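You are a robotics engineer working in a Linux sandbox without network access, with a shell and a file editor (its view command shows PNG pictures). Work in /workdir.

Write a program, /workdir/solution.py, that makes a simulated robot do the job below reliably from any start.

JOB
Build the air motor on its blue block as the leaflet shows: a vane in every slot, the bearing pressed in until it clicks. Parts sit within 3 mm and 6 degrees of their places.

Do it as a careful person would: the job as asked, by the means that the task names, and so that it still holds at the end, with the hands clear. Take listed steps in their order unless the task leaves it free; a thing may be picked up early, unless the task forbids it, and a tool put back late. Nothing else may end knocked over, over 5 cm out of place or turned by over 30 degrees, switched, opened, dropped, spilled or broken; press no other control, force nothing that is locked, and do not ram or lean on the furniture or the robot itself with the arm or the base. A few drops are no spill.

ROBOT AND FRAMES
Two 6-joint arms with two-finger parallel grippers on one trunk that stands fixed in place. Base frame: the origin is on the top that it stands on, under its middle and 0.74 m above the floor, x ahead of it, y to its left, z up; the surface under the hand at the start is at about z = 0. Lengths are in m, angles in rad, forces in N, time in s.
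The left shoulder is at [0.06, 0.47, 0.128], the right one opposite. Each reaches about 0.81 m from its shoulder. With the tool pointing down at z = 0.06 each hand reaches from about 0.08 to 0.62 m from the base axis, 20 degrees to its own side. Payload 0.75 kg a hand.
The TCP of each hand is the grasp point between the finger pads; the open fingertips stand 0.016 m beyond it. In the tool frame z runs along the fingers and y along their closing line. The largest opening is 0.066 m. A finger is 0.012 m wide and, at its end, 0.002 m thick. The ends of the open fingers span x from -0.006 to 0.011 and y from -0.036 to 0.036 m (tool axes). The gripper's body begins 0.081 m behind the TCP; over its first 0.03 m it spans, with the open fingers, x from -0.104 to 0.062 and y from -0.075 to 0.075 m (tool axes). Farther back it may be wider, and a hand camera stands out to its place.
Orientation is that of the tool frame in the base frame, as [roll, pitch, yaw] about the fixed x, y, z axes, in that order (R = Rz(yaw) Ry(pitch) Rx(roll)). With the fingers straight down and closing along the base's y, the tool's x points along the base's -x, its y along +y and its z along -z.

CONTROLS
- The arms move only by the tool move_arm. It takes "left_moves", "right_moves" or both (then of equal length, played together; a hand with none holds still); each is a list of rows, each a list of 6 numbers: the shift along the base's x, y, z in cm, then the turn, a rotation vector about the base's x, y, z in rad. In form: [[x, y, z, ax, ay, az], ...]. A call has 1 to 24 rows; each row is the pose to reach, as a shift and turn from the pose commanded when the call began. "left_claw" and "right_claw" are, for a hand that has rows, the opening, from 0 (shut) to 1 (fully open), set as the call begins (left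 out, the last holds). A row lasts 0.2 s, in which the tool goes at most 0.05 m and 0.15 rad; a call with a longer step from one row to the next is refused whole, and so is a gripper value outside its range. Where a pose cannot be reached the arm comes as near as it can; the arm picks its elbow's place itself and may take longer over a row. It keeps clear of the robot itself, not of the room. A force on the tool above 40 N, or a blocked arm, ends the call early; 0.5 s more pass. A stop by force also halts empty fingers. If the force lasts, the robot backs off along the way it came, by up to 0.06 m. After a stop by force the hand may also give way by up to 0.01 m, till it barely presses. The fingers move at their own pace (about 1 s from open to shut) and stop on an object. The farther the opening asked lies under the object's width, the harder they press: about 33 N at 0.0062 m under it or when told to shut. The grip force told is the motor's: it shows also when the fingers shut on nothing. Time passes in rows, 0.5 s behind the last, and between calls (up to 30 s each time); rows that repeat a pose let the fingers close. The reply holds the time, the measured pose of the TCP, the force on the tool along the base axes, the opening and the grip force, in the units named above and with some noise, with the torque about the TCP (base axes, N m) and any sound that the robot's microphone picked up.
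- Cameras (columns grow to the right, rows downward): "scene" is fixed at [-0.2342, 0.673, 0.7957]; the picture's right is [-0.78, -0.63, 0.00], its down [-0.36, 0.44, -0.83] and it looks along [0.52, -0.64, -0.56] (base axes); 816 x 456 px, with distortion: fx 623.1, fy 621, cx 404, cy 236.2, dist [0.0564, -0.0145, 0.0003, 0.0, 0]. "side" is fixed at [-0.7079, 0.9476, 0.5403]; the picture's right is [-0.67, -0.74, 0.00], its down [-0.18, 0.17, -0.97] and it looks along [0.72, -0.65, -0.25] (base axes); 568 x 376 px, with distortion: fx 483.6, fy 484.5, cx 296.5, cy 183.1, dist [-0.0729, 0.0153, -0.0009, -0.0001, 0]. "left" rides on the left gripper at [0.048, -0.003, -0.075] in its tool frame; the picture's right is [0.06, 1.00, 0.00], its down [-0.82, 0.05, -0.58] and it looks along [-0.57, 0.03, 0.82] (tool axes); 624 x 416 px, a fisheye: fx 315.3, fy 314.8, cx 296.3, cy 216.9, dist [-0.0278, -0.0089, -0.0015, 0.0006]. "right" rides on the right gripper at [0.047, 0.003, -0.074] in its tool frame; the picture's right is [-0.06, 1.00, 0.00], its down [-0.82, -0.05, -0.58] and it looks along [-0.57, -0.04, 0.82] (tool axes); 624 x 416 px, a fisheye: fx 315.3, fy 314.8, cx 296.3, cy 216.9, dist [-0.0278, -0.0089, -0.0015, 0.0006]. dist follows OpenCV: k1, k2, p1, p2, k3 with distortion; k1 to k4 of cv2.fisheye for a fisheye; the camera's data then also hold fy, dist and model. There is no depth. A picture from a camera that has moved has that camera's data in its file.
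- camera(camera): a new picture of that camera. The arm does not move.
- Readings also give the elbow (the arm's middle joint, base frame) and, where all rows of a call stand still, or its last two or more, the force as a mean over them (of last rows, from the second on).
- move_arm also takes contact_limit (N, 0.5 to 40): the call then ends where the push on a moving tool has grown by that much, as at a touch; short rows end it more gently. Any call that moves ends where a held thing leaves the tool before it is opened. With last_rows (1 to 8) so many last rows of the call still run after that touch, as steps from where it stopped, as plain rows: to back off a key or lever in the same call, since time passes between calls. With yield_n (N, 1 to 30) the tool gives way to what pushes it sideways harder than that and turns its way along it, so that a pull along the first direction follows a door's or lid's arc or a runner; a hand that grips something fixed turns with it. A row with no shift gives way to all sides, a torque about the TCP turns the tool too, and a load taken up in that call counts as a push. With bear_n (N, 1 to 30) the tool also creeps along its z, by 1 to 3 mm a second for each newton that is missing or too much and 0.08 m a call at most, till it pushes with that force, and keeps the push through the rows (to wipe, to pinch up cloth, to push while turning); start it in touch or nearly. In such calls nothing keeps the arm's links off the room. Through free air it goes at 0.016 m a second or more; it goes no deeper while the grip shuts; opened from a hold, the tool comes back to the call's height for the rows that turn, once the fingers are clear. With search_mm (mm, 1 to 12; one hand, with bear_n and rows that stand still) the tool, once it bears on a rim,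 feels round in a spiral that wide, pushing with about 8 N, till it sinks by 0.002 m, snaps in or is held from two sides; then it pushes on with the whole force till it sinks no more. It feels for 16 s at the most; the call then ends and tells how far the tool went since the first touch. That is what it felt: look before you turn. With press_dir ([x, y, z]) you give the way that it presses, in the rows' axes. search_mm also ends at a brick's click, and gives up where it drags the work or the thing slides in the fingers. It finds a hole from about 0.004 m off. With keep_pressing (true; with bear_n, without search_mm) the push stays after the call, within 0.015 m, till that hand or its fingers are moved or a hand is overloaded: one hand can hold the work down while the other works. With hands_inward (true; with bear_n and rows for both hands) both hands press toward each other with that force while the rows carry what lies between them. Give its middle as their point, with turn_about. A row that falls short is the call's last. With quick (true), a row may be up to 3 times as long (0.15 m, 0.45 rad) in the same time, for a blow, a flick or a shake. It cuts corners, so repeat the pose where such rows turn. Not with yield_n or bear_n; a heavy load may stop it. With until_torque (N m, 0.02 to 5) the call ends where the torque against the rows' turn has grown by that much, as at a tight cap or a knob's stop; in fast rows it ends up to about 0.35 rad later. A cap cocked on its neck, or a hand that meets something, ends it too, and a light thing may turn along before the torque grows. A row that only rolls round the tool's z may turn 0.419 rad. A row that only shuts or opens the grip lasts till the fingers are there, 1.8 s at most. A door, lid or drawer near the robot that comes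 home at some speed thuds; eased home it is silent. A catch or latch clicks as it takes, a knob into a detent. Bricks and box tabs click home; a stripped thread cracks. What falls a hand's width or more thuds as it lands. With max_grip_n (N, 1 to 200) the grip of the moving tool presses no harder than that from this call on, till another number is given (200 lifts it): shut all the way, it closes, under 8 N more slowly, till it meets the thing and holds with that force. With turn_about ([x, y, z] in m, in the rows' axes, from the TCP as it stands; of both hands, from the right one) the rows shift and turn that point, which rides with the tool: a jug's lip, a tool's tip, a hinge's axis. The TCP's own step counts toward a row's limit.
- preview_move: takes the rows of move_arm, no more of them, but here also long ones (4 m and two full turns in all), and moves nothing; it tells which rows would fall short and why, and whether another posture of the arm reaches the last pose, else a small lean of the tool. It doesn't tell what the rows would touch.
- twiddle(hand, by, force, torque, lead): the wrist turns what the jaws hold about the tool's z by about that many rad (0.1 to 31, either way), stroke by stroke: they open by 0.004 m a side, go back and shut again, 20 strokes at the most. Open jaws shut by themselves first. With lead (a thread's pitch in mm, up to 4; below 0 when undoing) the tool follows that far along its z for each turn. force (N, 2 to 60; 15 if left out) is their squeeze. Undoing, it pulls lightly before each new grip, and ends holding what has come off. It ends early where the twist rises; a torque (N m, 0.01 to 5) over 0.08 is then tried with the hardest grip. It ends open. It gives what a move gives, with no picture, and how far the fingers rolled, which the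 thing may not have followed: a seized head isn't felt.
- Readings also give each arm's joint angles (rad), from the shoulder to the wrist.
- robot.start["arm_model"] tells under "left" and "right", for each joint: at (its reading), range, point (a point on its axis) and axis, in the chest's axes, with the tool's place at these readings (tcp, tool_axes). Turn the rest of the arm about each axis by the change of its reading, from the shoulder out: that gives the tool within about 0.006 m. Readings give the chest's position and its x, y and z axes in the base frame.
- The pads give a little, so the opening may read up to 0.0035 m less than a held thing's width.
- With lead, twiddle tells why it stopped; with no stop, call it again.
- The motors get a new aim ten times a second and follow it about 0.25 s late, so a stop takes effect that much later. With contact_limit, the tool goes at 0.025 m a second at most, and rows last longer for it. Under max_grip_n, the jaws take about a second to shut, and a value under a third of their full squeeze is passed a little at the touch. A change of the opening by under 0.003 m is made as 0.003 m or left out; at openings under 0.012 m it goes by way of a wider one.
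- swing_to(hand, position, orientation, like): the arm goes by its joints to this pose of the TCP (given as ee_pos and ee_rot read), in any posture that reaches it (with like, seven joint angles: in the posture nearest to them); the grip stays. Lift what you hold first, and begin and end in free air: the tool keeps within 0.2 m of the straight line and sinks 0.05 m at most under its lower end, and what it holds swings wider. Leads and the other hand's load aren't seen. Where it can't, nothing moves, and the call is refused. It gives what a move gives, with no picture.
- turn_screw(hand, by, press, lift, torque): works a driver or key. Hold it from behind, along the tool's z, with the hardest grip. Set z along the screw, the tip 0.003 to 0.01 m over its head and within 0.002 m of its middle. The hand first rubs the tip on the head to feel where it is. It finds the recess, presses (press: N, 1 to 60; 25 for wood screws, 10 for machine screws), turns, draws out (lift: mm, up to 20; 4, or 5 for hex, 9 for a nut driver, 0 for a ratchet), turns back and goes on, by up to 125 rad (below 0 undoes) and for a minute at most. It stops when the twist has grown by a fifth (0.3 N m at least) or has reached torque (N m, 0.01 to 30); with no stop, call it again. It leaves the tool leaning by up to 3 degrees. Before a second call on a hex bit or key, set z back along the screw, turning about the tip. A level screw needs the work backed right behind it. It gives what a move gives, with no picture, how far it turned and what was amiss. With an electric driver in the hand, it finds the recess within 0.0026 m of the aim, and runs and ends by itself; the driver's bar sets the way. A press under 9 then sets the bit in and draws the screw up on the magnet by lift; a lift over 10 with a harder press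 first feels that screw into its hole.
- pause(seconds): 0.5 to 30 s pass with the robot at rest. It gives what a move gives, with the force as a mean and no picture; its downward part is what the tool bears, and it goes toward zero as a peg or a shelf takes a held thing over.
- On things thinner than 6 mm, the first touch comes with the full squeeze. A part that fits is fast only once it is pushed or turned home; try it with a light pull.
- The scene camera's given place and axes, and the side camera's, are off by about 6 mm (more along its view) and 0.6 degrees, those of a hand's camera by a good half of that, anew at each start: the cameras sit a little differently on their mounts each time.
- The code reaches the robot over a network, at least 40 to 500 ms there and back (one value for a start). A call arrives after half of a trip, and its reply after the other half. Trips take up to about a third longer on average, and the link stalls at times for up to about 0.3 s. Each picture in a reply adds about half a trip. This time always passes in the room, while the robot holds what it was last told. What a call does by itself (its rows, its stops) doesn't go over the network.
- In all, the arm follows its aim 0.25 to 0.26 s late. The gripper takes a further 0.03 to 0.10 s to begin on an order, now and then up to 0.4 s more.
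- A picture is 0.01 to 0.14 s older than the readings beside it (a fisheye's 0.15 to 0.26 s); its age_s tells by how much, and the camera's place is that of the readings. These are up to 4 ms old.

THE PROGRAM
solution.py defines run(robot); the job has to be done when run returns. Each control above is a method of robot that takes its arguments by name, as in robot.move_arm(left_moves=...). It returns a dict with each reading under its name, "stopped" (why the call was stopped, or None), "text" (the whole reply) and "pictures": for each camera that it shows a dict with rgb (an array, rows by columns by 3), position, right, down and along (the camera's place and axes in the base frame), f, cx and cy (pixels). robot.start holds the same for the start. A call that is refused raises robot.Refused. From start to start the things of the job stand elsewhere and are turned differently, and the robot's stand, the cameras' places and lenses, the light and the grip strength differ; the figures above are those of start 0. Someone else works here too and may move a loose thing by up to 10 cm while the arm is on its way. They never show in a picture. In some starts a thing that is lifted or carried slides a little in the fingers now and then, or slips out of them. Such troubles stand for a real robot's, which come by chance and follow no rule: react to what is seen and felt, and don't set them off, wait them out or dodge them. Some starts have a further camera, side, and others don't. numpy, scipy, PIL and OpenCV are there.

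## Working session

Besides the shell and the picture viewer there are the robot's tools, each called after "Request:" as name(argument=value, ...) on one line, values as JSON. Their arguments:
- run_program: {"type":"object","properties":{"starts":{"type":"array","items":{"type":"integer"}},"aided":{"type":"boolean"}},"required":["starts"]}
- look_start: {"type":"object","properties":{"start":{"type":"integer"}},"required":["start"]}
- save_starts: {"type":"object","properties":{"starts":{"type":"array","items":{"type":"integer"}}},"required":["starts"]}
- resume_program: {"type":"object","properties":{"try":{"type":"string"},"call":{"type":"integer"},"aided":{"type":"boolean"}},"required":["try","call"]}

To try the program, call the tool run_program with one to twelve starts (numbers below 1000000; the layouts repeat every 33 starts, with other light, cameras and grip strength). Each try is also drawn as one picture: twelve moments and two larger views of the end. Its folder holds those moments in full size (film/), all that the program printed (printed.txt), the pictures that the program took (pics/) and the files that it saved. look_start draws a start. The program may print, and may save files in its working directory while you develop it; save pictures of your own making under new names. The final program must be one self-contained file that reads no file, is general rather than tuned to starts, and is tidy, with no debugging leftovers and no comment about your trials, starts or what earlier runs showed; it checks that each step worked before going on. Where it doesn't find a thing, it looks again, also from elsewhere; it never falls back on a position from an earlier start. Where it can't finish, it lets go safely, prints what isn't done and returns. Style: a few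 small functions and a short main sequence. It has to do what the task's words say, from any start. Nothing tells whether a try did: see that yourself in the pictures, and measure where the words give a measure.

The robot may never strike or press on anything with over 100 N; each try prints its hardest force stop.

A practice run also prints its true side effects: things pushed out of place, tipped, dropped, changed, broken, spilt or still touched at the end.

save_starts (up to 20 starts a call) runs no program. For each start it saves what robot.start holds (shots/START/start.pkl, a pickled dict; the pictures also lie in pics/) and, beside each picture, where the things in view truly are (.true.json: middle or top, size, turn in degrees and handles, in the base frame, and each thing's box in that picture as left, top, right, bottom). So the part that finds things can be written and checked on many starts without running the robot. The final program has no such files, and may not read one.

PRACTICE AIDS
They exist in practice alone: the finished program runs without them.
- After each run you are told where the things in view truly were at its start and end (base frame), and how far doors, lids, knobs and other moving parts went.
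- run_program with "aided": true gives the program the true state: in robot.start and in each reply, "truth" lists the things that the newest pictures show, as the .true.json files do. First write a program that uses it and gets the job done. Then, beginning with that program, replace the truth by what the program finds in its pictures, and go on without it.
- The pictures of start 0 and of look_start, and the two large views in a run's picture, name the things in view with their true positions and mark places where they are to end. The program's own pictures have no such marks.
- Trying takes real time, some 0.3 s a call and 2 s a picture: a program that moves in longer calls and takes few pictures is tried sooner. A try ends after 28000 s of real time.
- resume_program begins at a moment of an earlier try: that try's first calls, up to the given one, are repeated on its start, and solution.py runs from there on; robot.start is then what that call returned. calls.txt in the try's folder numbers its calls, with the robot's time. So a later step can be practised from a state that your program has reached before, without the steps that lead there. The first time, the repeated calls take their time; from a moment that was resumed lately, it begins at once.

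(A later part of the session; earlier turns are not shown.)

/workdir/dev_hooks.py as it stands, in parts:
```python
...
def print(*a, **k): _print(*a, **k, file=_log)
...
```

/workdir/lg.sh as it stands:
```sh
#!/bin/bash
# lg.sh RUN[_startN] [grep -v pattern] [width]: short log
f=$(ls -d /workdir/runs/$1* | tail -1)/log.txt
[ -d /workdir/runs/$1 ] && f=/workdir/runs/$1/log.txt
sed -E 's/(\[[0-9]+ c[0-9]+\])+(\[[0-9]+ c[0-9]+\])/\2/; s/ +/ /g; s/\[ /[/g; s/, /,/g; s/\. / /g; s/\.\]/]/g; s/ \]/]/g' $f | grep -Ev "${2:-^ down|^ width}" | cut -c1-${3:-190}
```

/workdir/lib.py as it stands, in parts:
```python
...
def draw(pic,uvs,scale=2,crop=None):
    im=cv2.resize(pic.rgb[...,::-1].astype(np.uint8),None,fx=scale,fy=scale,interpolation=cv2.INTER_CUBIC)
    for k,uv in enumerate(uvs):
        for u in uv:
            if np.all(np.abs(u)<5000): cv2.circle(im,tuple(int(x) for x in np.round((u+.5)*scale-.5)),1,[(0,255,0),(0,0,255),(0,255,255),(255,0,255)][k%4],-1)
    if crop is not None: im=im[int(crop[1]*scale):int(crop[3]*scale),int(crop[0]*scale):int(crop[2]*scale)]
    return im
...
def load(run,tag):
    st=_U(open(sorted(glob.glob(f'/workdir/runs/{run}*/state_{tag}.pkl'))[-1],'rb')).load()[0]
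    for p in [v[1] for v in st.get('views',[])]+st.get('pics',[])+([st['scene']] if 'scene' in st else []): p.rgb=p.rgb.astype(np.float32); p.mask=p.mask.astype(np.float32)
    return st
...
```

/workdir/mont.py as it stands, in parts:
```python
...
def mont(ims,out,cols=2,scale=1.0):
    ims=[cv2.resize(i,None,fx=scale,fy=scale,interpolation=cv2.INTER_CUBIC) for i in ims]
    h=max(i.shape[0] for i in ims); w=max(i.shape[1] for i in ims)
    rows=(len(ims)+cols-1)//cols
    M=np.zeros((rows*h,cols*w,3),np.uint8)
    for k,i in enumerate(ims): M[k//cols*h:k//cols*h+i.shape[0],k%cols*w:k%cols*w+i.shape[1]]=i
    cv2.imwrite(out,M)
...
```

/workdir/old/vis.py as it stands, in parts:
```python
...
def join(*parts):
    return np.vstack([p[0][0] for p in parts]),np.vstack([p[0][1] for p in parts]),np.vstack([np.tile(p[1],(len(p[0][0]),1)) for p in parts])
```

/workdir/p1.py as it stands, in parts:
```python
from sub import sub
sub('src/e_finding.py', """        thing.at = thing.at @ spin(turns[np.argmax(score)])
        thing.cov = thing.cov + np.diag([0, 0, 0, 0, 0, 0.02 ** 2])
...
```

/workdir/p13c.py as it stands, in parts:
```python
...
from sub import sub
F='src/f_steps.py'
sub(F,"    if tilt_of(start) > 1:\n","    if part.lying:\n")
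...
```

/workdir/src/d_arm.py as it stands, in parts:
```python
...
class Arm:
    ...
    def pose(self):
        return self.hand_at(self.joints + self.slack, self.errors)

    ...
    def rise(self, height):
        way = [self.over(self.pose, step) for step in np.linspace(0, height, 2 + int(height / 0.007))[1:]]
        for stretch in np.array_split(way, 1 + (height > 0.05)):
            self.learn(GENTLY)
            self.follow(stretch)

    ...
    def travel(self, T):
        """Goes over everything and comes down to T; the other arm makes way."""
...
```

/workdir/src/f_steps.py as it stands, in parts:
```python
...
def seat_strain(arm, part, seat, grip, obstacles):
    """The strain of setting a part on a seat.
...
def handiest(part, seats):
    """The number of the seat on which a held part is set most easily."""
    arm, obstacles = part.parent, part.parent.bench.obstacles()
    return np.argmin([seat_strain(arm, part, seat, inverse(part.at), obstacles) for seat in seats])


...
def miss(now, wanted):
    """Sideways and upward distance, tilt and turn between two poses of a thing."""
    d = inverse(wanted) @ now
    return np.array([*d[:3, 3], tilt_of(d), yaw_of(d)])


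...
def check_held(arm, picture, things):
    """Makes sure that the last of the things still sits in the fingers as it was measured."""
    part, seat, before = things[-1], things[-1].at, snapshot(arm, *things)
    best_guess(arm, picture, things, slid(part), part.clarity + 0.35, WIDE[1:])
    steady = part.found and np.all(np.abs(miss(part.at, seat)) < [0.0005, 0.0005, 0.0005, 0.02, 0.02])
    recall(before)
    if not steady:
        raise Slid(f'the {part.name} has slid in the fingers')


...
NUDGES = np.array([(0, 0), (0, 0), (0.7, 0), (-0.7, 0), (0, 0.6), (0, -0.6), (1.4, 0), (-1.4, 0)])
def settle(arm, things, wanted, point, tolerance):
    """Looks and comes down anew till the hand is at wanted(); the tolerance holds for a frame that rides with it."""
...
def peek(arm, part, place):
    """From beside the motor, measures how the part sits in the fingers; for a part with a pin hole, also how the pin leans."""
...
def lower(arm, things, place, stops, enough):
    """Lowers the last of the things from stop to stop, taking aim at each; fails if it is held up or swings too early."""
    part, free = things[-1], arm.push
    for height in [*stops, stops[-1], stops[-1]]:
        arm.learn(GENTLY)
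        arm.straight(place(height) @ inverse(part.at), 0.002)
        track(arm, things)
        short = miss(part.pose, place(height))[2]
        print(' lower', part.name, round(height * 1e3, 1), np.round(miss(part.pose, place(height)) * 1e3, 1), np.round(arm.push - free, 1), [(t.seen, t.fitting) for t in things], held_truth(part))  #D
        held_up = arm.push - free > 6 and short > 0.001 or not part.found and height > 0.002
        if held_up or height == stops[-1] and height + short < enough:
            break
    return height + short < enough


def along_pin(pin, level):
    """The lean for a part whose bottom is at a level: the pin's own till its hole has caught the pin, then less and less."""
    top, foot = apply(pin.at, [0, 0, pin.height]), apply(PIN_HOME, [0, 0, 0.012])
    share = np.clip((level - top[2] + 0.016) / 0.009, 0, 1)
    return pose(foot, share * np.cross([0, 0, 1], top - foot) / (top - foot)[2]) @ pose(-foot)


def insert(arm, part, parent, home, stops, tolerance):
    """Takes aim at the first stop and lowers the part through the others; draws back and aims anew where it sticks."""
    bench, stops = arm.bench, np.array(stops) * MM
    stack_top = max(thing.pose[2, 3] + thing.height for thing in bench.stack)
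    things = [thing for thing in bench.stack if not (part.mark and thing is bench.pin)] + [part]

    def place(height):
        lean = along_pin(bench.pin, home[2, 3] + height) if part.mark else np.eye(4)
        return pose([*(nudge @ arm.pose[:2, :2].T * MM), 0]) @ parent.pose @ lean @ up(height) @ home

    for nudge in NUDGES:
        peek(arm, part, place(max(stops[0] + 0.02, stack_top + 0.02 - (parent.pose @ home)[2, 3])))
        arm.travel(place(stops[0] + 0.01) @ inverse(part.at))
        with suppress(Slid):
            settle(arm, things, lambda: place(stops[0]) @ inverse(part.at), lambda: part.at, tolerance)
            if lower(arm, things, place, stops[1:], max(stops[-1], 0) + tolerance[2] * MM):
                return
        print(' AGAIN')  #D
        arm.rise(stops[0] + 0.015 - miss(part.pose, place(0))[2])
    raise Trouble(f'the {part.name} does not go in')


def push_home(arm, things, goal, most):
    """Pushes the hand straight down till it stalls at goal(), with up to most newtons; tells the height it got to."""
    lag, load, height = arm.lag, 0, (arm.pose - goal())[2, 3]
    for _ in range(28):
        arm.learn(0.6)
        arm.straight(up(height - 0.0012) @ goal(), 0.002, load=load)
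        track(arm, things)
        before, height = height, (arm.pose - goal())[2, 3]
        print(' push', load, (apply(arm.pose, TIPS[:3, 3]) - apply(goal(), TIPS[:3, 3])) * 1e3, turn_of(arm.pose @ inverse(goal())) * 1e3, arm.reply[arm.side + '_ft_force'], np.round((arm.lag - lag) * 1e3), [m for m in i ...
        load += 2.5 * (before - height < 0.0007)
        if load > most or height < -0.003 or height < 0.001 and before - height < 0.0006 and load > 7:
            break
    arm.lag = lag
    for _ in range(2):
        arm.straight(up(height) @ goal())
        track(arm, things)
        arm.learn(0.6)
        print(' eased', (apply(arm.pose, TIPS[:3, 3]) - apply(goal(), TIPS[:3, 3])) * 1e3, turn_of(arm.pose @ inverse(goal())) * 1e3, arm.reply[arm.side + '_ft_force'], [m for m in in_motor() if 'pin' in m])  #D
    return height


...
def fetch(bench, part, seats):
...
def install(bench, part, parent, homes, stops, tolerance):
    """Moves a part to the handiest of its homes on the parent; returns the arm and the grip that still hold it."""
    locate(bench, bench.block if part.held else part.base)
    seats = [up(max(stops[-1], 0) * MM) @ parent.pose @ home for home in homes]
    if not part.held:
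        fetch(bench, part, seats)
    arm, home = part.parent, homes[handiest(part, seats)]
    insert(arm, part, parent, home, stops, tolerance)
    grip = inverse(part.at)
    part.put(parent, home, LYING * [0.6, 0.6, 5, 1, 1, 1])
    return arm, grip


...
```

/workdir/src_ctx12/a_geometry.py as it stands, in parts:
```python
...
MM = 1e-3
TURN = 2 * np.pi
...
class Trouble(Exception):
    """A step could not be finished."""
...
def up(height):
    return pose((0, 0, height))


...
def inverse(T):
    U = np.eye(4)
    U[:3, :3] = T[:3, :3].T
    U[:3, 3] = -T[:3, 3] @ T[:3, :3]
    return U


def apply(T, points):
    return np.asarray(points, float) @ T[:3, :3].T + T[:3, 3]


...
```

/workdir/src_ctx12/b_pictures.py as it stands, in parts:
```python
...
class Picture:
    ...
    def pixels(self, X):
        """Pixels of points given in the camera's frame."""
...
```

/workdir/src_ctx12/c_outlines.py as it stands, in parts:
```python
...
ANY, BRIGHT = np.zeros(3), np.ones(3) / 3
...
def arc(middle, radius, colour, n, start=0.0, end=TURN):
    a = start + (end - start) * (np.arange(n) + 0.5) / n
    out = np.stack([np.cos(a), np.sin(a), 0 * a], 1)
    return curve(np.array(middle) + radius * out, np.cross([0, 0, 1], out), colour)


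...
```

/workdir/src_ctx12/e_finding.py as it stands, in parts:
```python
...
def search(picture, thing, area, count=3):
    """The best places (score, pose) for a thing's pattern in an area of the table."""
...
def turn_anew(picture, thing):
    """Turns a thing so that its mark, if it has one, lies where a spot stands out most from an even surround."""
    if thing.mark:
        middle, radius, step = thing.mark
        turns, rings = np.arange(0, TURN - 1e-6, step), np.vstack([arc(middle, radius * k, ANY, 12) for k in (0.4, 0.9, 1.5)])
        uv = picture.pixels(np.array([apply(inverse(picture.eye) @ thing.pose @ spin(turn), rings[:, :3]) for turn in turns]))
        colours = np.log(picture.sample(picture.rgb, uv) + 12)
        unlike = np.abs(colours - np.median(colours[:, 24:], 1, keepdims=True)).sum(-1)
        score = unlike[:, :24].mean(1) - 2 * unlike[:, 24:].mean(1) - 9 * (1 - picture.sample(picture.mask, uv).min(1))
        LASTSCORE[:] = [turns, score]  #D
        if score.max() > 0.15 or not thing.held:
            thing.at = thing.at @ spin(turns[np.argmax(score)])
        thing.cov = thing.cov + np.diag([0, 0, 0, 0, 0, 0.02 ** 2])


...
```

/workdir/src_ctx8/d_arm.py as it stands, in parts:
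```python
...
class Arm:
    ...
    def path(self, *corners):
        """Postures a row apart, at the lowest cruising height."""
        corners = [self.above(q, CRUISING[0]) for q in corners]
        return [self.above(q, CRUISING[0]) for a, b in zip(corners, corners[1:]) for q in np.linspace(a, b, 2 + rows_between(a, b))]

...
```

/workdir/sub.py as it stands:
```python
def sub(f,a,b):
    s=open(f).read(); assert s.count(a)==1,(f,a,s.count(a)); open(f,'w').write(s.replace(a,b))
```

View /workdir/v/a.png

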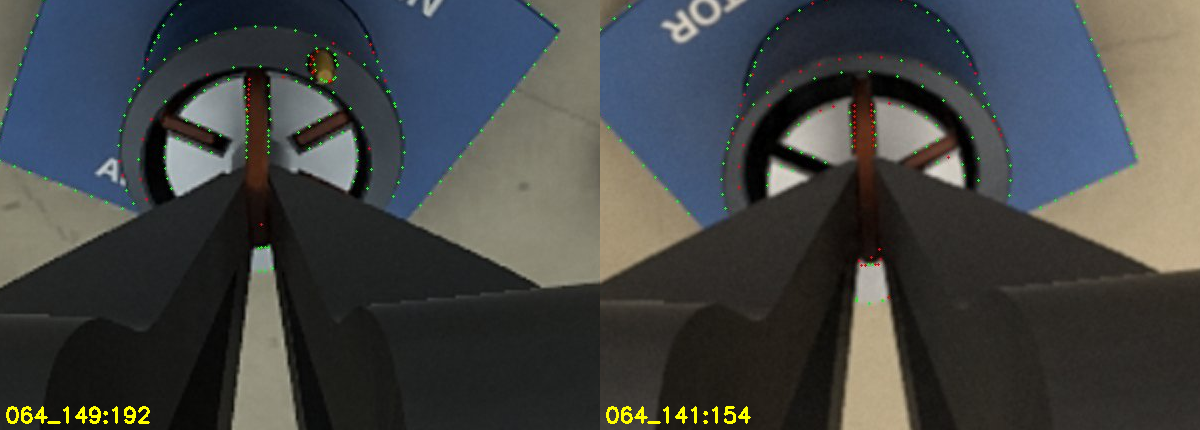

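```bash
cd /workdir && ./lg.sh 064_start149 'spot|calibrate|seek|push|CHECK|^ truth|guesses|width|\] settle|^ settle' 170 | sed -n '/TROUBLE/,/STEP check/p' | sed -E 's/\[\([0-9]+,[0-9]+\),.*\),(\([0-9]+,[0-9]+\))\]/\1/'; cat > t54.py <<'EOF'
import glob,re,sys,numpy as np
from collections import Counter
C=Counter()
for f in sorted(glob.glob('runs/06[014]*/log.txt')):
    L=open(f).read().split('\n')
    for k,l in enumerate(L):
        m=re.search(r' (held|peek \D+?) (\d+) (\d+) \[([^\]]*)\]',l)
        if m:
            v=np.array(m.group(4).split(),float)
            name=[re.search(r'plan (\D+?) (left|right)',x).group(1) for x in L[:k] if x.startswith('plan')][-1]
            if abs(v[2])>2 or v[3]>70: print('slide',f[5:-8],name,m.group(1)[:4],np.round(v[2:],0))
        if 'AGAIN' in l:
            p=[x for x in L[k-3:k+1] if ' lower ' in x or 'guesses' in x or ' settle' in x or 'peek' in x][-1]
            m=re.search(r' lower (\D+?) ([-\d.]+) \[([^\]]*)\] ([-\d.]+) .*\((\d+), (\d+)\)\]',p)
            if m: C[m.group(1), 'force' if float(m.group(4))>6 else 'unseen' if int(m.group(6))<max(4,.45*int(m.group(5))-4) else 'short', round(float(m.group(2))+float(m.group(3).split()[2])) if m.group(1)=='vane' and float(m.group(4))>6 else 0]+=1
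            else: C[re.search(r'(guesses|settle|peek) (\w+)',p).group(2),'slid']+=1
print(sorted(C.items()))
EOF
python t54.py
```

```text
TROUBLE set_vane the hand does not settle
 peek vane 41 41 [-0.02 0.02 0.08 0.31 0.02] true [2 1 -1] tilt 1 
[240 c618] lower vane 41.0 [-0.1 -0 2.1 3.7 3.5] 2.0 (19,15) true [2 1 -0] tilt 0
[241 c620] lower vane 34.0 [-1 0.4 1.1 3 2.2] 0.1 (12,11) true [2 1 -0] tilt 0
[242 c622] lower vane 29.0 [-1 0.4 -3.3 1.8 2.7] -2.1 (4,4) true [2 1 -0] tilt 1
 sunk [-1.68 0.65 28.45 2.13 -5.44] 3.1 30 -1 [-0.9,-7.2,-0.7]
[243 c627] ends [16.1 13.3 13.7 14.5 14.1 12.5] 28.0 [(52,13.3,0),(52,13.6,0),(52,13.9,0),(52,14.3,0),(52,14.9,0),(52,16.3,0)]
STEP check_vanes
slide 060_start68 pin peek [  4. 267.  -3.]
slide 060_start70 front plate held [ -1. 107.  13.]
slide 060_start73 front plate peek [-3. 19. 42.]
slide 060_start86 front plate held [ -1. 113. -17.]
slide 060_start86 front plate peek [  3. 124. -26.]
slide 060_start89 vane held [-4. 12. -3.]
slide 060_start89 front plate held [ -1. 103. -34.]
slide 060_start91 vane peek [-10. 121.  -7.]
slide 060_start91 vane peek [-11. 174.  -3.]
slide 060_start93 bearing peek [-3.  4.  0.]
slide 061_start107 vane held [ 3. 48.  3.]
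slide 061_start111 cylinder peek [-6. 14. 14.]
slide 061_start112 rotor held [ 2. 17.  2.]
slide 061_start121 rotor peek [-4. 54. 17.]
slide 061_start121 rotor peek [-6. 79. 19.]
slide 061_start123 rotor peek [ 2. 22.  2.]
slide 061_start127 front plate peek [ -3.  19. -50.]
slide 061_start129 vane peek [ 4. 52.  7.]
slide 061_start129 vane peek [ -3. 119.   1.]
slide 064_start141 cylinder peek [-4. 45. 98.]
slide 064_start144 rotor peek [ 2. 14. -2.]
slide 064_start149 vane held [  2. 274.  -5.]
slide 064_start149 vane peek [  1. 274.  -7.]
slide 064_start149 front plate peek [-3. 54. 56.]
slide 064_start151 front plate peek [ 3. 39.  2.]
slide 064_start157 cylinder peek [  1. 138. -29.]
slide 064_start159 cylinder peek [  1. 282.   8.]
slide 064_start159 cylinder peek [ -4.  36. 103.]
[(('cylinder', 'force', 0), 5), (('cylinder', 'slid'), 1), (('cylinder', 'unseen', 0), 2), (('front', 'slid'), 1), (('front plate', 'force', 0), 1), (('pin', 'force', 0), 32), (('pin', 'slid'), 4), (('rotor', 'force', 0), 8), (('rotor', 'slid'), 2), (('vane', 'force', 36), 1), (('vane', 'force', 37), 4), (('vane', 'force', 43), 1), (('vane', 'force', 44), 19), (('vane', 'force', 47), 31), (('vane', 'slid'), 26), (('vane', 'unseen', 0), 11)]
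```

```bash
cd /workdir && cat > t55.py <<'EOF'
import glob,re,sys,numpy as np
for f in sorted(glob.glob('runs/0[56]*/log.txt')):
    out=[]
    for l in open(f):
        m=re.search(r' lower vane ([-\d.]+) \[([^\]]*)\] ([-\d.]+) .*\((\d+), (\d+)\)\] true \[(.*)\] tilt (\d+)',l)
        if m:
            un=int(m.group(5))<max(4,.45*int(m.group(4))-4); tilt=int(m.group(7))
            if un or tilt>3: out.append('%s%s f%.0f %s/%s t%d'%('U' if un else '',m.group(1)[:2],float(m.group(3)),m.group(5),m.group(4),tilt))
    if out: print(f[5:-8],'; '.join(out[:8]))
EOF
python t55.py | cut -c1-170; ./lg.sh 064_start159 'spot|calibrate|seek|push|CHECK|^ truth|width|guesses' 170 | sed -n '/STEP set_cyl/,/STEP press_pin/p' | grep -v settle | sed -E 's/^\[[0-9]+ (c[0-9]+)\]/\1/; s/cylinder //; s/array//' | head -48
```

```text
058_start87 U32 f0 4/25 t1
060_start76 U33 f0 6/25 t1
060_start89 U33 f-3 7/26 t2
060_start91 41 f2 25/35 t8; 33 f6 23/29 t9; U33 f-0 13/42 t3; 41 f-1 28/36 t90; 33 f-11 23/30 t90
061_start102 U26 f-2 1/14 t1; U26 f-1 2/16 t1; U26 f2 2/13 t1; U26 f0 1/13 t1
061_start104 U26 f-1 2/14 t1
061_start107 U26 f1 2/16 t1; U26 f-0 3/18 t1; U41 f-1 8/30 t1; U41 f-1 9/32 t1; U26 f-1 0/17 t1; U26 f0 3/17 t1; U26 f-2 2/14 t1
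061_start110 U26 f1 3/18 t1; U26 f1 1/16 t1; U26 f0 3/16 t1
061_start112 U26 f-1 3/18 t1; U26 f-2 3/21 t1; U26 f1 2/18 t1; U26 f-0 2/18 t1
061_start117 U26 f-1 2/13 t1; U26 f1 2/14 t1; U33 f-1 3/15 t1; U26 f-1 3/13 t1; U26 f-0 0/13 t1
061_start121 U26 f-0 1/13 t1; U26 f0 3/15 t1; U26 f0 0/14 t1; U26 f-0 2/14 t1
061_start123 U26 f0 1/16 t1; U26 f-1 2/18 t1; U26 f0 4/20 t1; U26 f0 2/18 t1; U33 f0 3/22 t1
061_start127 U26 f-1 0/14 t1; U33 f1 2/14 t1; U26 f-2 0/13 t1
061_start129 U26 f-0 3/20 t0; U26 f-1 0/19 t1; U26 f1 4/21 t1; U26 f-1 4/21 t1; U41 f8 17/51 t2; 41 f-0 17/31 t5; 33 f1 11/25 t5; 26 f1 9/19 t5
064_start137 U29 f-1 1/18 t1
064_start141 U29 f-1 4/21 t1; U34 f-2 3/25 t1; U34 f1 4/25 t0; U34 f2 6/27 t0; U34 f-0 7/25 t1; U34 f-1 7/25 t1
064_start144 U29 f-1 2/21 t1; U29 f-0 2/17 t1; U29 f0 2/20 t1; U29 f0 0/17 t1; U29 f-0 0/21 t1
064_start149 U29 f1 2/16 t0; U29 f2 2/15 t1
064_start151 U29 f1 3/20 t1
064_start157 U29 f2 2/14 t1; U29 f1 2/15 t1; U29 f-1 2/17 t1
064_start159 U29 f-4 2/13 t1
064_start162 U29 f-2 1/13 t1
064_start164 U29 f1 3/14 t1; U29 f-1 0/16 t1; U29 f-0 3/15 t1
STEP set_cylinder
 relay [2.09 2.14] 1.21 [([0.17,0.06]),array([0.4 ,0.35])]
plan left 1.91 lean 0.15 [-1.22 0.55 1.41 -0.12 1.24 -1.08] [-1.06 0.52 1.34 0.17 1.25 1.52]
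c158 round [-0.41 0.53 -0.57 1.72 -4.59] [(139,93)]
 held 134 93 [-0.14 0.45 0.37 9.76 87.64] true [1 -1 0] tilt 1
 peek 133 104 [-0.04 -0.01 0.07 0.65 8.19] true [2 -1 -2] tilt 3 (47,40,([-0.22,25.77,89.67]))
c174 lower 56.7 [-0 0.8 2.7 3.3 1.6] 3.4 [(61,61),(133,96)] true [2 -0 -1] tilt 1
c176 lower 51.7 [-0.6 1.4 1.6 8.5 1.5] 6.4 [(56,52),(133,15)] true [3 0 -1] tilt 16
 AGAIN
c179 wide [('block',92,83),('pin',47,14),('cylinder',133,22)][57 c179] -> [0.12 0.21 -0] [(92,84),(47,40),(133,21)]
c179 peek 116 86 [-6.84 4.42 0.9 281.62 7.73] true [1 -1 -1] tilt 16 (47,42,([-7.89,29.98,89.13]))
c185 AGAIN
c188 peek 127 101 [0.88 -0.36 -3.51 36.05 102.66] true [2 -1 -1] tilt 10 (47,37,([-7.55,29.42,89.18]))
c194 lower 56.7 [-0.2 -0.1 2 3.5 1] 1.5 [(78,72),(127,97)] true [1 -1 -0] tilt 8
c196 lower 51.7 [1.2 0.7 6.2 18.4 -7.2] 12.2 [(80,73),(127,78)] true [2 -1 -0] tilt 7
 AGAIN
 peek 127 101 [-0.48 0.44 0.04 19.91 -1.17] true [1 -1 -2] tilt 7 (47,46,([-5.98,29.73,89.33]))
c207 lower 56.7 [-0.9 0.6 2.3 6.4 -1.8] -0.9 [(80,76),(127,99)] true [1 -1 -1] tilt 6
c209 lower 51.7 [-0.5 2 6.8 17.2 -6.7] 14.5 [(79,70),(127,98)] true [1 -1 -1] tilt 6
 AGAIN
 peek 127 102 [-0.09 0.11 0.02 3.3 -2.82] true [2 -1 -2] tilt 7 (47,45,([-5.66,30.53,89.28]))
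c222 lower 56.7 [-0.7 0.1 2 5 4.2] 2.1 [(80,76),(127,99)] true [1 -2 -1] tilt 7
c224 lower 51.7 [0.5 1.1 6.4 17.8 -2.1] 12.8 [(79,75),(127,101)] true [1 -1 -1] tilt 6
 AGAIN
 peek 126 98 [-0.45 0.48 0.08 19.82 -6.66] true [2 -1 -2] tilt 6 (47,45,([-4.22,31.54,89.31]))
c235 lower 56.7 [-0.6 0.2 1.8 7.4 3.7] 0.1 [(79,76),(126,97)] true [2 -1 -1] tilt 6
c237 lower 51.7 [-0.6 1.6 6.2 20.8 2.1] 11.4 [(79,73),(126,97)] true [2 -1 -1] tilt 6
 AGAIN
 peek 126 101 [0 0.02 0.01 0.71 -5.62] true [2 -1 -2] tilt 7 (47,44,([-4.25,32.41,89.2]))
c246 lower 56.7 [-0.8 -0.2 0.4 3.9 -0.7] -0.5 [(80,74),(126,97)] true [1 -1 -1] tilt 7
c248 lower 51.7 [0.5 -0.7 -0.4 6.9 -2.9] -5.2 [(79,76),(126,99)] true [1 -1 -0] tilt 7
c250 lower 47.7 [0 0.5 -0 3 1.2] -2.3 [(76,74),(126,95)] true [2 -1 -1] tilt 4
c252 lower 42.7 [0.8 -0.3 2.3 1.6 -0.8] -2.0 [(76,72),(126,98)] true [1 -1 -1] tilt 0
c254 lower 34.7 [0.2 0 9.6 16.2 3.2] 3.1 [(75,72),(126,100)] true [2 -1 -1] tilt 1
c256 lower 22.0 [-1.2 -1.6 -1 6.1 -6.8] -2.0 [(65,63),(126,99)] true [1 -0 -0] tilt 1
c258 lower 9.0 [-1.3 -0.7 1.9 5.6 -4.3] 1.7 [(54,53),(126,91)] true [1 -1 -0] tilt 1
c260 lower 2.0 [-1.3 -0.8 1.3 4.5 -0.2] 5.1 [(44,43),(126,99)] true [1 -1 -1] tilt 1
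c262 lower -3.0 [0.7 -1.1 4.5 3.9 1.3] 15.4 [(54,44),(99,42)] true [2 -0 0] tilt 3
c268 placed [-0.68 0.29 -0.31 0.31 -20.87] [(68,68),(17,14),(108,87)] ['cyl [0 0 53] -2/0','pin [1 24 55] -62/1',[]]
STEP press_pin
```

```bash
cd /workdir && cat > p13d.py <<'EOF'
import sys; sys.path.insert(0,'.')
from sub import sub
F='src/f_steps.py'; E='src/e_finding.py'
sub(E,"""        turns, rings = np.arange(0, TURN - 1e-6, step), np.vstack([arc(middle, radius * k, ANY, 12) for k in (0.4, 0.9, 1.5)])
""","""        turns = np.arange(-0.35, 0.35, step) if thing.held else np.arange(0, TURN - 1e-6, step)
        rings = np.vstack([arc(middle, radius * k, ANY, 12) for k in (0.4, 0.9, 1.5)])
""")
sub(F,"or not part.found and height > 0.002","or part.drums and not part.found and height > 0.002")
sub(F,"< [0.0005, 0.0005, 0.0005, 0.02, 0.02])","< [0.0006, 0.0005, 0.0012, 0.02, 0.02])")
sub(F,'''    """The number of the seat on which a held part is set most easily."""
    arm, obstacles = part.parent, part.parent.bench.obstacles()
    return np.argmin([seat_strain(arm, part, seat, inverse(part.at), obstacles) for seat in seats])
''','''    """The number of the seat on which a held part is set most easily, or else which it gets nearest to."""
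    cost = partial(seat_strain, part.parent, part, grip=inverse(part.at), obstacles=part.parent.bench.obstacles())
    return np.argmin([sum(min(cost(up(short) @ seat), 100) for short in (0, 0.005, 0.012)) for seat in seats])
''')
a=open(F).read(); i=a.index('def insert('); j=a.index('def push_home(')
a=a[:i]+'''def insert(arm, part, parent, homes, stops, tolerance):
    """Takes aim at the first stop and lowers the part through the others; draws back and aims anew where it sticks.

    Returns the home that it went to.
    """
    bench, stops, misses = arm.bench, np.array(stops) * MM, 0
    seats = [up(max(stops[-1], 0)) @ parent.pose @ home for home in homes]
    stack_top = max(thing.pose[2, 3] + thing.height for thing in bench.stack)
    things = [thing for thing in bench.stack if not (part.mark and thing is bench.pin)] + [part]

    def place(height):
        lean = along_pin(bench.pin, home[2, 3] + height) if part.mark else np.eye(4)
        return pose([*(NUDGES[misses] @ arm.pose[:2, :2].T * MM), 0]) @ parent.pose @ lean @ up(height) @ home

    home = homes[handiest(part, seats)]
    for _ in NUDGES:
        peek(arm, part, place(max(stops[0] + 0.02, stack_top + 0.02 - (parent.pose @ home)[2, 3])))
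        home = homes[handiest(part, seats)]
        arm.travel(place(stops[0] + 0.01) @ inverse(part.at))
        with suppress(Slid):
            settle(arm, things, lambda: place(stops[0]) @ inverse(part.at), lambda: part.at, tolerance)
            if lower(arm, things, place, stops[1:], max(stops[-1], 0) + tolerance[2] * MM):
                return home
            misses += 1
        print(' AGAIN')  #D
        arm.rise(stops[0] + 0.015 - miss(part.pose, place(0))[2])
    raise Trouble(f'the {part.name} does not go in')


'''+a[j:]; open(F,'w').write(a)
sub(F,'''    seats = [up(max(stops[-1], 0) * MM) @ parent.pose @ home for home in homes]
    if not part.held:
        fetch(bench, part, seats)
    arm, home = part.parent, homes[handiest(part, seats)]
    insert(arm, part, parent, home, stops, tolerance)
    grip = inverse(part.at)
''','''    if not part.held:
        fetch(bench, part, [up(max(stops[-1], 0) * MM) @ parent.pose @ home for home in homes])
    home = insert(part.parent, part, parent, homes, stops, tolerance)
    arm, grip = part.parent, inverse(part.at)
''')
EOF
python p13d.py; ./from.sh '' 0; ./lg.sh 064_start157 'xx' 130 | sed -n '1,/TROUBLE/p' | cut -c1-110; grep -h '^\[.*calibrate' runs/06[014]*/log.txt | sed -E 's/.*calibrate \[\(([0-9]+), ([0-9]+).*/\1 \2/' | awk '{printf "%d\n", 20*$2/$1}' | sort -n | uniq -c | tr '\n' ';'
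```

```text
CHECKPOINT s0 call 0
STEP overview
overview leaflet true-off [-9 12] -1
overview block true-off [-10 5] -89
overview leaflet true-off [-9 12] -1
overview block true-off [227 -64] -151
CHECKPOINT s1 call 5
STEP get_bearings
[1 c8]calibrate [(168,37,np.float64(0.10349389395160771)),(76,64,np.float64(0.7171170042791479))] [-2 0 1 10 -
[2 c10]calibrate [(168,27,np.float64(0.056655427576264496)),(76,47,np.float64(0.47599456710633553))] [0 2 11 -
[3 c12]calibrate [(168,47,np.float64(0.1516910499271836)),(76,65,np.float64(0.5288964186684446))] [-1 -1 -8 -3
[4 c15]calibrate [(168,41,np.float64(0.2116448201655158)),(76,60,np.float64(0.7285272433445124))] [0 0 -2 -7 1
[5 c18]calibrate [(168,47,np.float64(0.11736845079085904)),(76,51,np.float64(0.45541278652648576))] [1 -1 -10 
[6 c20]calibrate [(168,36,np.float64(0.10337120262970154)),(76,55,np.float64(0.6004626674750788))] [-2 0 -3 2 
[7 c25]calibrate [(145,42,np.float64(0.26897743599344076)),(76,75,np.float64(0.8826962093405141))] [2 0 -4 -2 
[8 c27]calibrate [(168,48,np.float64(0.18821462616188336)),(76,72,np.float64(0.804894168875702))] [-2 2 17 21 
[9 c29]calibrate [(168,34,np.float64(0.22856533579680627)),(76,75,np.float64(0.8857977716851584))] [1 -1 -13 -
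[10 c32]calibrate [(168,49,np.float64(0.421020759047971)),(76,76,np.float64(0.8859495429106287))] [0 0 -3 -4 1
[11 c34]calibrate [(168,35,np.float64(0.17285581748654413)),(76,72,np.float64(0.7723367431328743))] [-5 0 -3 3
[12 c36]calibrate [(154,62,np.float64(0.37031212954362364)),(76,73,np.float64(0.8037081510345201))] [0 -2 -16 
CHECKPOINT views67 call 67
seek block [(87,21),(80,24),(73,26),(54,8),(54,16)]
 guesses block [0.6,0.93]
[13 c70] spot block True 162 154 [-0.5 -14.22] true-off [10 4] -2
TROUBLE get_bearings the block cannot be measured
      2 3;      6 4;      7 5;      1 8;      2 10;      1 11;      1 15;      8 16;     36 17;     58 18;    156 19;    154 20;
```

```bash
cd /workdir && sed -n '1,/^class Thing/p' src/c_outlines.py | awk '/^def (finger_edges|fingers_outline|leaflet_outline|block_outline|vane_holder_outline|pin_stand_outline|vane_outline|pin_outline|bearing_outline|box_outline)/{skip=1;print;next} /^(def|class|[A-Z_]+ =|[A-Z_, ]+ =)/{skip=0} !skip' | grep -v '^$'; sed -n '/^def visible_outlines/,/^def adjust/p' src/*.py
```

```text
# ---------------------------------------------------------------- outlines (sizes in mm)
ANY, BRIGHT = np.zeros(3), np.ones(3) / 3
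BLUE, RED, BRASS, BROWN = np.array([[-1, 0, 1], [1, -0.5, -0.5], [0.6, 0, -1.2], [1, -1.4, 0]])
STEEL = np.array([0, 0, 1.0])
ROTOR_DRUMS = ((19.3, 12, 56), (6, 0, 82))
HOLDER_SLOTS = 36 * (np.arange(6) - 2.5)
LAID = pose((-0.0415, 0, 0.02), (0, np.pi / 2, 0))
def curve(points, tangents, colour):
    """Outline rows: point, tangent, and the colour that falls from the tangent's left to its right."""
    return np.hstack([points * MM, np.broadcast_to(tangents, points.shape), np.broadcast_to(colour, points.shape)])
def arc(middle, radius, colour, n, start=0.0, end=TURN):
    a = start + (end - start) * (np.arange(n) + 0.5) / n
    out = np.stack([np.cos(a), np.sin(a), 0 * a], 1)
    return curve(np.array(middle) + radius * out, np.cross([0, 0, 1], out), colour)
def line(a, b, colour, n):
    a, b = np.array(a, float), np.array(b, float)
    return curve(a + (b - a) * (np.arange(n)[:, None] + 0.5) / n, (b - a) / np.linalg.norm(b - a), colour)
def oblong(x, y, z, colour, spacing):
    corners = np.array([(x, -y, z), (x, y, z), (-x, y, z), (-x, -y, z), (x, -y, z)])
    return np.vstack([line(a, b, colour, max(1, int(np.linalg.norm(b - a) / spacing)))
                      for a, b in zip(corners, corners[1:])])
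def flanks(eye, radius, low, high, colour, n, foot=0):
    """The two lines where an eye sees the side of an upright round bar end, and foot points of its lower rim."""
    half = np.arccos(min(radius / (np.hypot(eye[0], eye[1]) + 1e-9), 1))
    ends = bearing_of(eye) + np.array([-half, half])
    (x0, x1), (y0, y1) = radius * np.cos(ends), radius * np.sin(ends)
    rows = np.vstack([line((x1, y1, low), (x1, y1, high), colour, n), line((x0, y0, high), (x0, y0, low), colour, n),
                      arc((0, 0, low), radius, colour, foot, *ends)])
    return rows if half > 0.3 else rows[:0]
def box_rim(eye, half, colour, spacing):
    """The rim of a box that stands on the origin, as an eye sees it."""
    half, middle = np.array(half), np.array([0, 0, half[2]])
    faces = np.vstack([np.eye(3), -np.eye(3)])
    facing = faces @ (eye - middle) > np.tile(half, 2)
    rows = []
    for front in faces[facing]:
        for back in faces[~facing]:
            along, centre = np.cross(front, back) * half, middle + (front + back) * half
            if along.any():
                rows.append(line(centre - along, centre + along, colour, max(int(2 * np.abs(along).max() / spacing), 6)))
    return np.vstack(rows)
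def placed(T, outline):
    return np.hstack([apply(T, outline[:, :3]), outline[:, 3:6] @ T[:3, :3].T, outline[:, 6:]])
def block_outline(eye):
def pin_hole(z):
    """Both rims of the chamfer; either may show more clearly."""
    return np.vstack([arc((0, 24.7, z), radius, -BRIGHT, 9) for radius in (2.22, 2.85)])
def cylinder_outline(eye):
    bottom = arc((0, -2.95, 0), 23.4, ANY, 30)
    through = np.linalg.norm(bottom[:, :2] / MM * (1 - 45 / eye[2]) + eye[:2] * 45 / eye[2] - [0, -2.95], axis=1) < 22
    return np.vstack([arc((0, 0, 45), 28.9, ANY, 50), arc((0, -2.95, 45), 23.7, ANY, 30), bottom[through],
                      pin_hole(45), flanks(eye, 29, 0, 45, ANY, 8, 16)])
def rotor_face(rim):
    sector = np.vstack([line((8.7, 2.2, 56), (18.4, 2.2, 56), BRIGHT, 4), line((18.4, -2.2, 56), (8.7, -2.2, 56), BRIGHT, 4),
                        arc((0, 0, 56), 19.35, rim, 5, 0.2, TURN / 6 - 0.2)])
    return np.vstack([placed(spin(k * TURN / 6), sector) for k in range(6)])
def rotor_outline(eye):
    outline = np.vstack([rotor_face(ANY), arc((0, 0, 83), 4.9, ANY, 14), flanks(eye, 6, 59, 80, ANY, 6),
                         flanks(eye, 19.6, 12.3, 55, ANY, 6, 20)])
    return outline[in_sight(outline[:, :3], eye * MM, ROTOR_DRUMS)]
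def lying_rotor_outline(eye):
    eye = apply(inverse(LAID), eye * MM) / MM
    near = bearing_of(eye)
    outline = np.vstack([flanks(eye, 19.8, 14, 54, ANY, 7), flanks(eye, 6, 60, 81, ANY, 9),
                         *[arc((0, 0, z), radius, ANY, n, near - 1.3, near + 1.3)
                           for z, radius, n in ((12.3, 19.7, 15), (55.8, 19.7, 15), (82.7, 5.2, 6))]])
    return placed(LAID, outline[in_sight(outline[:, :3], eye * MM, ROTOR_DRUMS)])
def lying_rotor_pattern():
    shaft, body = placed(flat(0.028, 0, 0), oblong(13.5, 5.5, 22, BLUE, 2.5)), placed(flat(-0.0075, 0, 0), oblong(22, 17, 30, BLUE, 4))
    return [shaft[shaft[:, 0] > 0.015], body[(body[:, 0] < 0.014) | (np.abs(body[:, 1]) > 0.007)]]
def plate_outline(eye):
    return np.vstack([arc((0, 0, 11.6), 28.9, ANY, 50), arc((0, 0, 11.6), 14.5, -BRIGHT, 30), arc((0, 0, 6.1), 6.47, ANY, 14),
                      pin_hole(12), flanks(eye, 29, 0.5, 11, ANY, 1, 18)])
def bearing_outline(eye):
def pin_outline(eye):
def vane_outline(eye):
def pin_stand_outline(eye):
def vane_holder_outline(eye):
def finger_edges(opening, sign):
def fingers_outline(opening):
def leaflet_outline(eye):
TRUNK = np.vstack([arc((-0.33 * np.clip(z - 90, 0, 480), 0, z), 54 if z < 60 else 30 if z < 100 else 22, ANY, 24 if z < 100 else 12)
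                   for z in range(10, 700, 20)])[:, :3]
TIPS = pose((0.0036, 0, 0.012))
SIXTH = TURN / 6
SLOTS, ALL_ROUND = np.arange(6) * SIXTH, np.arange(24) * TURN / 24
LYING = np.array([1, 1, 0.1, 1, 1, 20]) * MM
SLIDING = np.array([1.2, 0.3, 2.5, 15, 70, 25]) * MM
STANDING = np.array([0.4, 0.4, 0.3, 30, 30, 0]) * MM
class Thing:
def visible_outlines(things, frames):
    """Each thing's outline in its own frame, without what the others hide of it."""
    outlines = []
    for thing, frame in zip(things, frames):
        outline = thing.outline(inverse(frame)[:3, 3] / MM)
        for other, back in zip(things, map(inverse, frames)):
            if other is not thing:
                points = apply(back @ frame, outline[:, :3])
                outline = outline[(points[:, 2] > other.deck * MM) & in_sight(points, back[:3, 3], other.drums)]
        outlines.append(outline)
    return outlines


def adjust(picture, things, frames, cov, reaches):
```

```bash
cd /workdir && cat > t56.py <<'EOF'
from lib import *
ims=[]
for run,tag,P in (('061_start128','views283',(0.3,0.091,0.029)),('061_start117','views616',(0.274,-0.092,0.059))):
    st=load(run,tag)
    V=sorted(st['views'],key=lambda v:np.linalg.norm(v[0][:2]-P[:2]))[:3]
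    for p,pic in V:
        u,v=pic.pixels(apply(inverse(pic.eye),np.array([P])))[0]
        u,v=np.clip(u,70,554),np.clip(v,55,361)
        ims.append(draw(pic,[],3,(int(u)-70,int(v)-55,int(u)+70,int(v)+55)))
mont(ims,'v/a.png',3,1)
EOF
python t56.py; sed -n '/^def adjust/,/^def \|^class \|^# ---/p' src/*.py | head -40; sed -n '/    def edges/,/^def /p' src/b_pictures.py
```

```text
def adjust(picture, things, frames, cov, reaches):
    """Fits x, with prior covariance cov, so that the things' outlines at frames(x) lie on the picture's edges.

    Each outline may also look a little thicker or thinner than it is.
    Returns x, its covariance, and for each thing how many outline points are in view, how many fit,
    and how clearly its level edges show, which are the ones that tell of a slide in the fingers.
    """
    n, count = len(cov), len(things)
    root, z = np.linalg.cholesky(cov) @ np.eye(n, n + count), np.zeros(n + count)
    for reach in reaches:
        outlines = visible_outlines(things, frames(root @ z))
        owner = np.repeat(np.arange(count), [len(outline) for outline in outlines])
        found, normal, seen, strength = picture.edges(np.vstack(list(map(placed, frames(root @ z), outlines))), reach)

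        def misses(y):
            points = np.vstack([apply(T, outline[:, :3]) for T, outline in zip(frames(root @ y), outlines)])
            return np.sum((picture.pixels(points) - found) * normal, 1) + 0.25 * y[n + owner]

        before = misses(z)
        J = np.stack([(misses(z + d) - before) / 1e-3 for d in 1e-3 * np.eye(len(z))], 1)
        step = np.zeros(len(z))
        for scale in reach / np.array([2, 3, 4, 4]):
            weight = (seen & (strength > 0)) / (1 + ((before + J @ step) / scale) ** 2) ** 2 / scale ** 2
            H = (J.T * weight) @ J + np.eye(len(z))
            step = -np.linalg.solve(H, (J.T * weight) @ before + z)
        z = z + step
    fits, level = seen & (strength > 0) & (np.abs(misses(z)) < 1), normal[:, 1] ** 2
    counts = [(int(seen[own].sum()), int(fits[own].sum()), (fits * strength)[own] @ level[own] / (seen[own] @ level[own] + 4))
              for own in owner == np.arange(count)[:, None]]
    return root @ z, root @ np.linalg.inv(H) @ root.T, counts


# ---------------------------------------------------------------- outlines (sizes in mm)
    def edges(self, outline, reach):
        """The strongest fitting edge within reach pixels across each point of an outline in the camera's frame."""
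        uv = self.pixels(outline[:, :3])
        along = self.pixels(outline[:, :3] + 1e-4 * outline[:, 3:6]) - uv
        along /= np.linalg.norm(along, axis=-1, keepdims=True) + 1e-12
        normal = along[:, ::-1] * [-1, 1]
        steps = np.arange(-reach - 2.5, reach + 2.51, 0.5)
        grid = uv[:, None] + steps[:, None] * normal[:, None]
        profile = sum(self.sample(self.rgb, grid + k * along[:, None]) for k in (-1, 0, 1)) / 3
        kernel = np.arange(-2, 2.1, 0.5)
        kernel = -kernel * np.exp(-kernel ** 2)
        fall = np.lib.stride_tricks.sliding_window_view(profile, 9, axis=1) @ (2 * kernel / np.abs(kernel).sum())
        free = self.sample(self.mask, grid[:, 4:-4]) > 0.99
        strength, steps = contrast(fall, outline[:, None, 6:]), steps[4:-4]
        a, b, c = strength[:, :-2], strength[:, 1:-1], strength[:, 2:]
        peaks = np.sqrt(np.maximum(b - 3, 0)) * (b >= a) * (b > c) * free[:, 1:-1]
        best = np.arange(len(uv)), np.argmax(peaks * np.exp(-0.5 * (steps[1:-1] / reach) ** 2), 1)
        a, b, c = a[best], b[best], c[best]
        offset = steps[best[1] + 1] + 0.25 * np.clip((a - c) / np.minimum(a - 2 * b + c, -1e-6), -1, 1)
        return uv + offset[:, None] * normal, normal, free[:, len(steps) // 2], np.minimum(peaks[best] ** 2 / 15, 1)


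def contrast(fall, colours):
```

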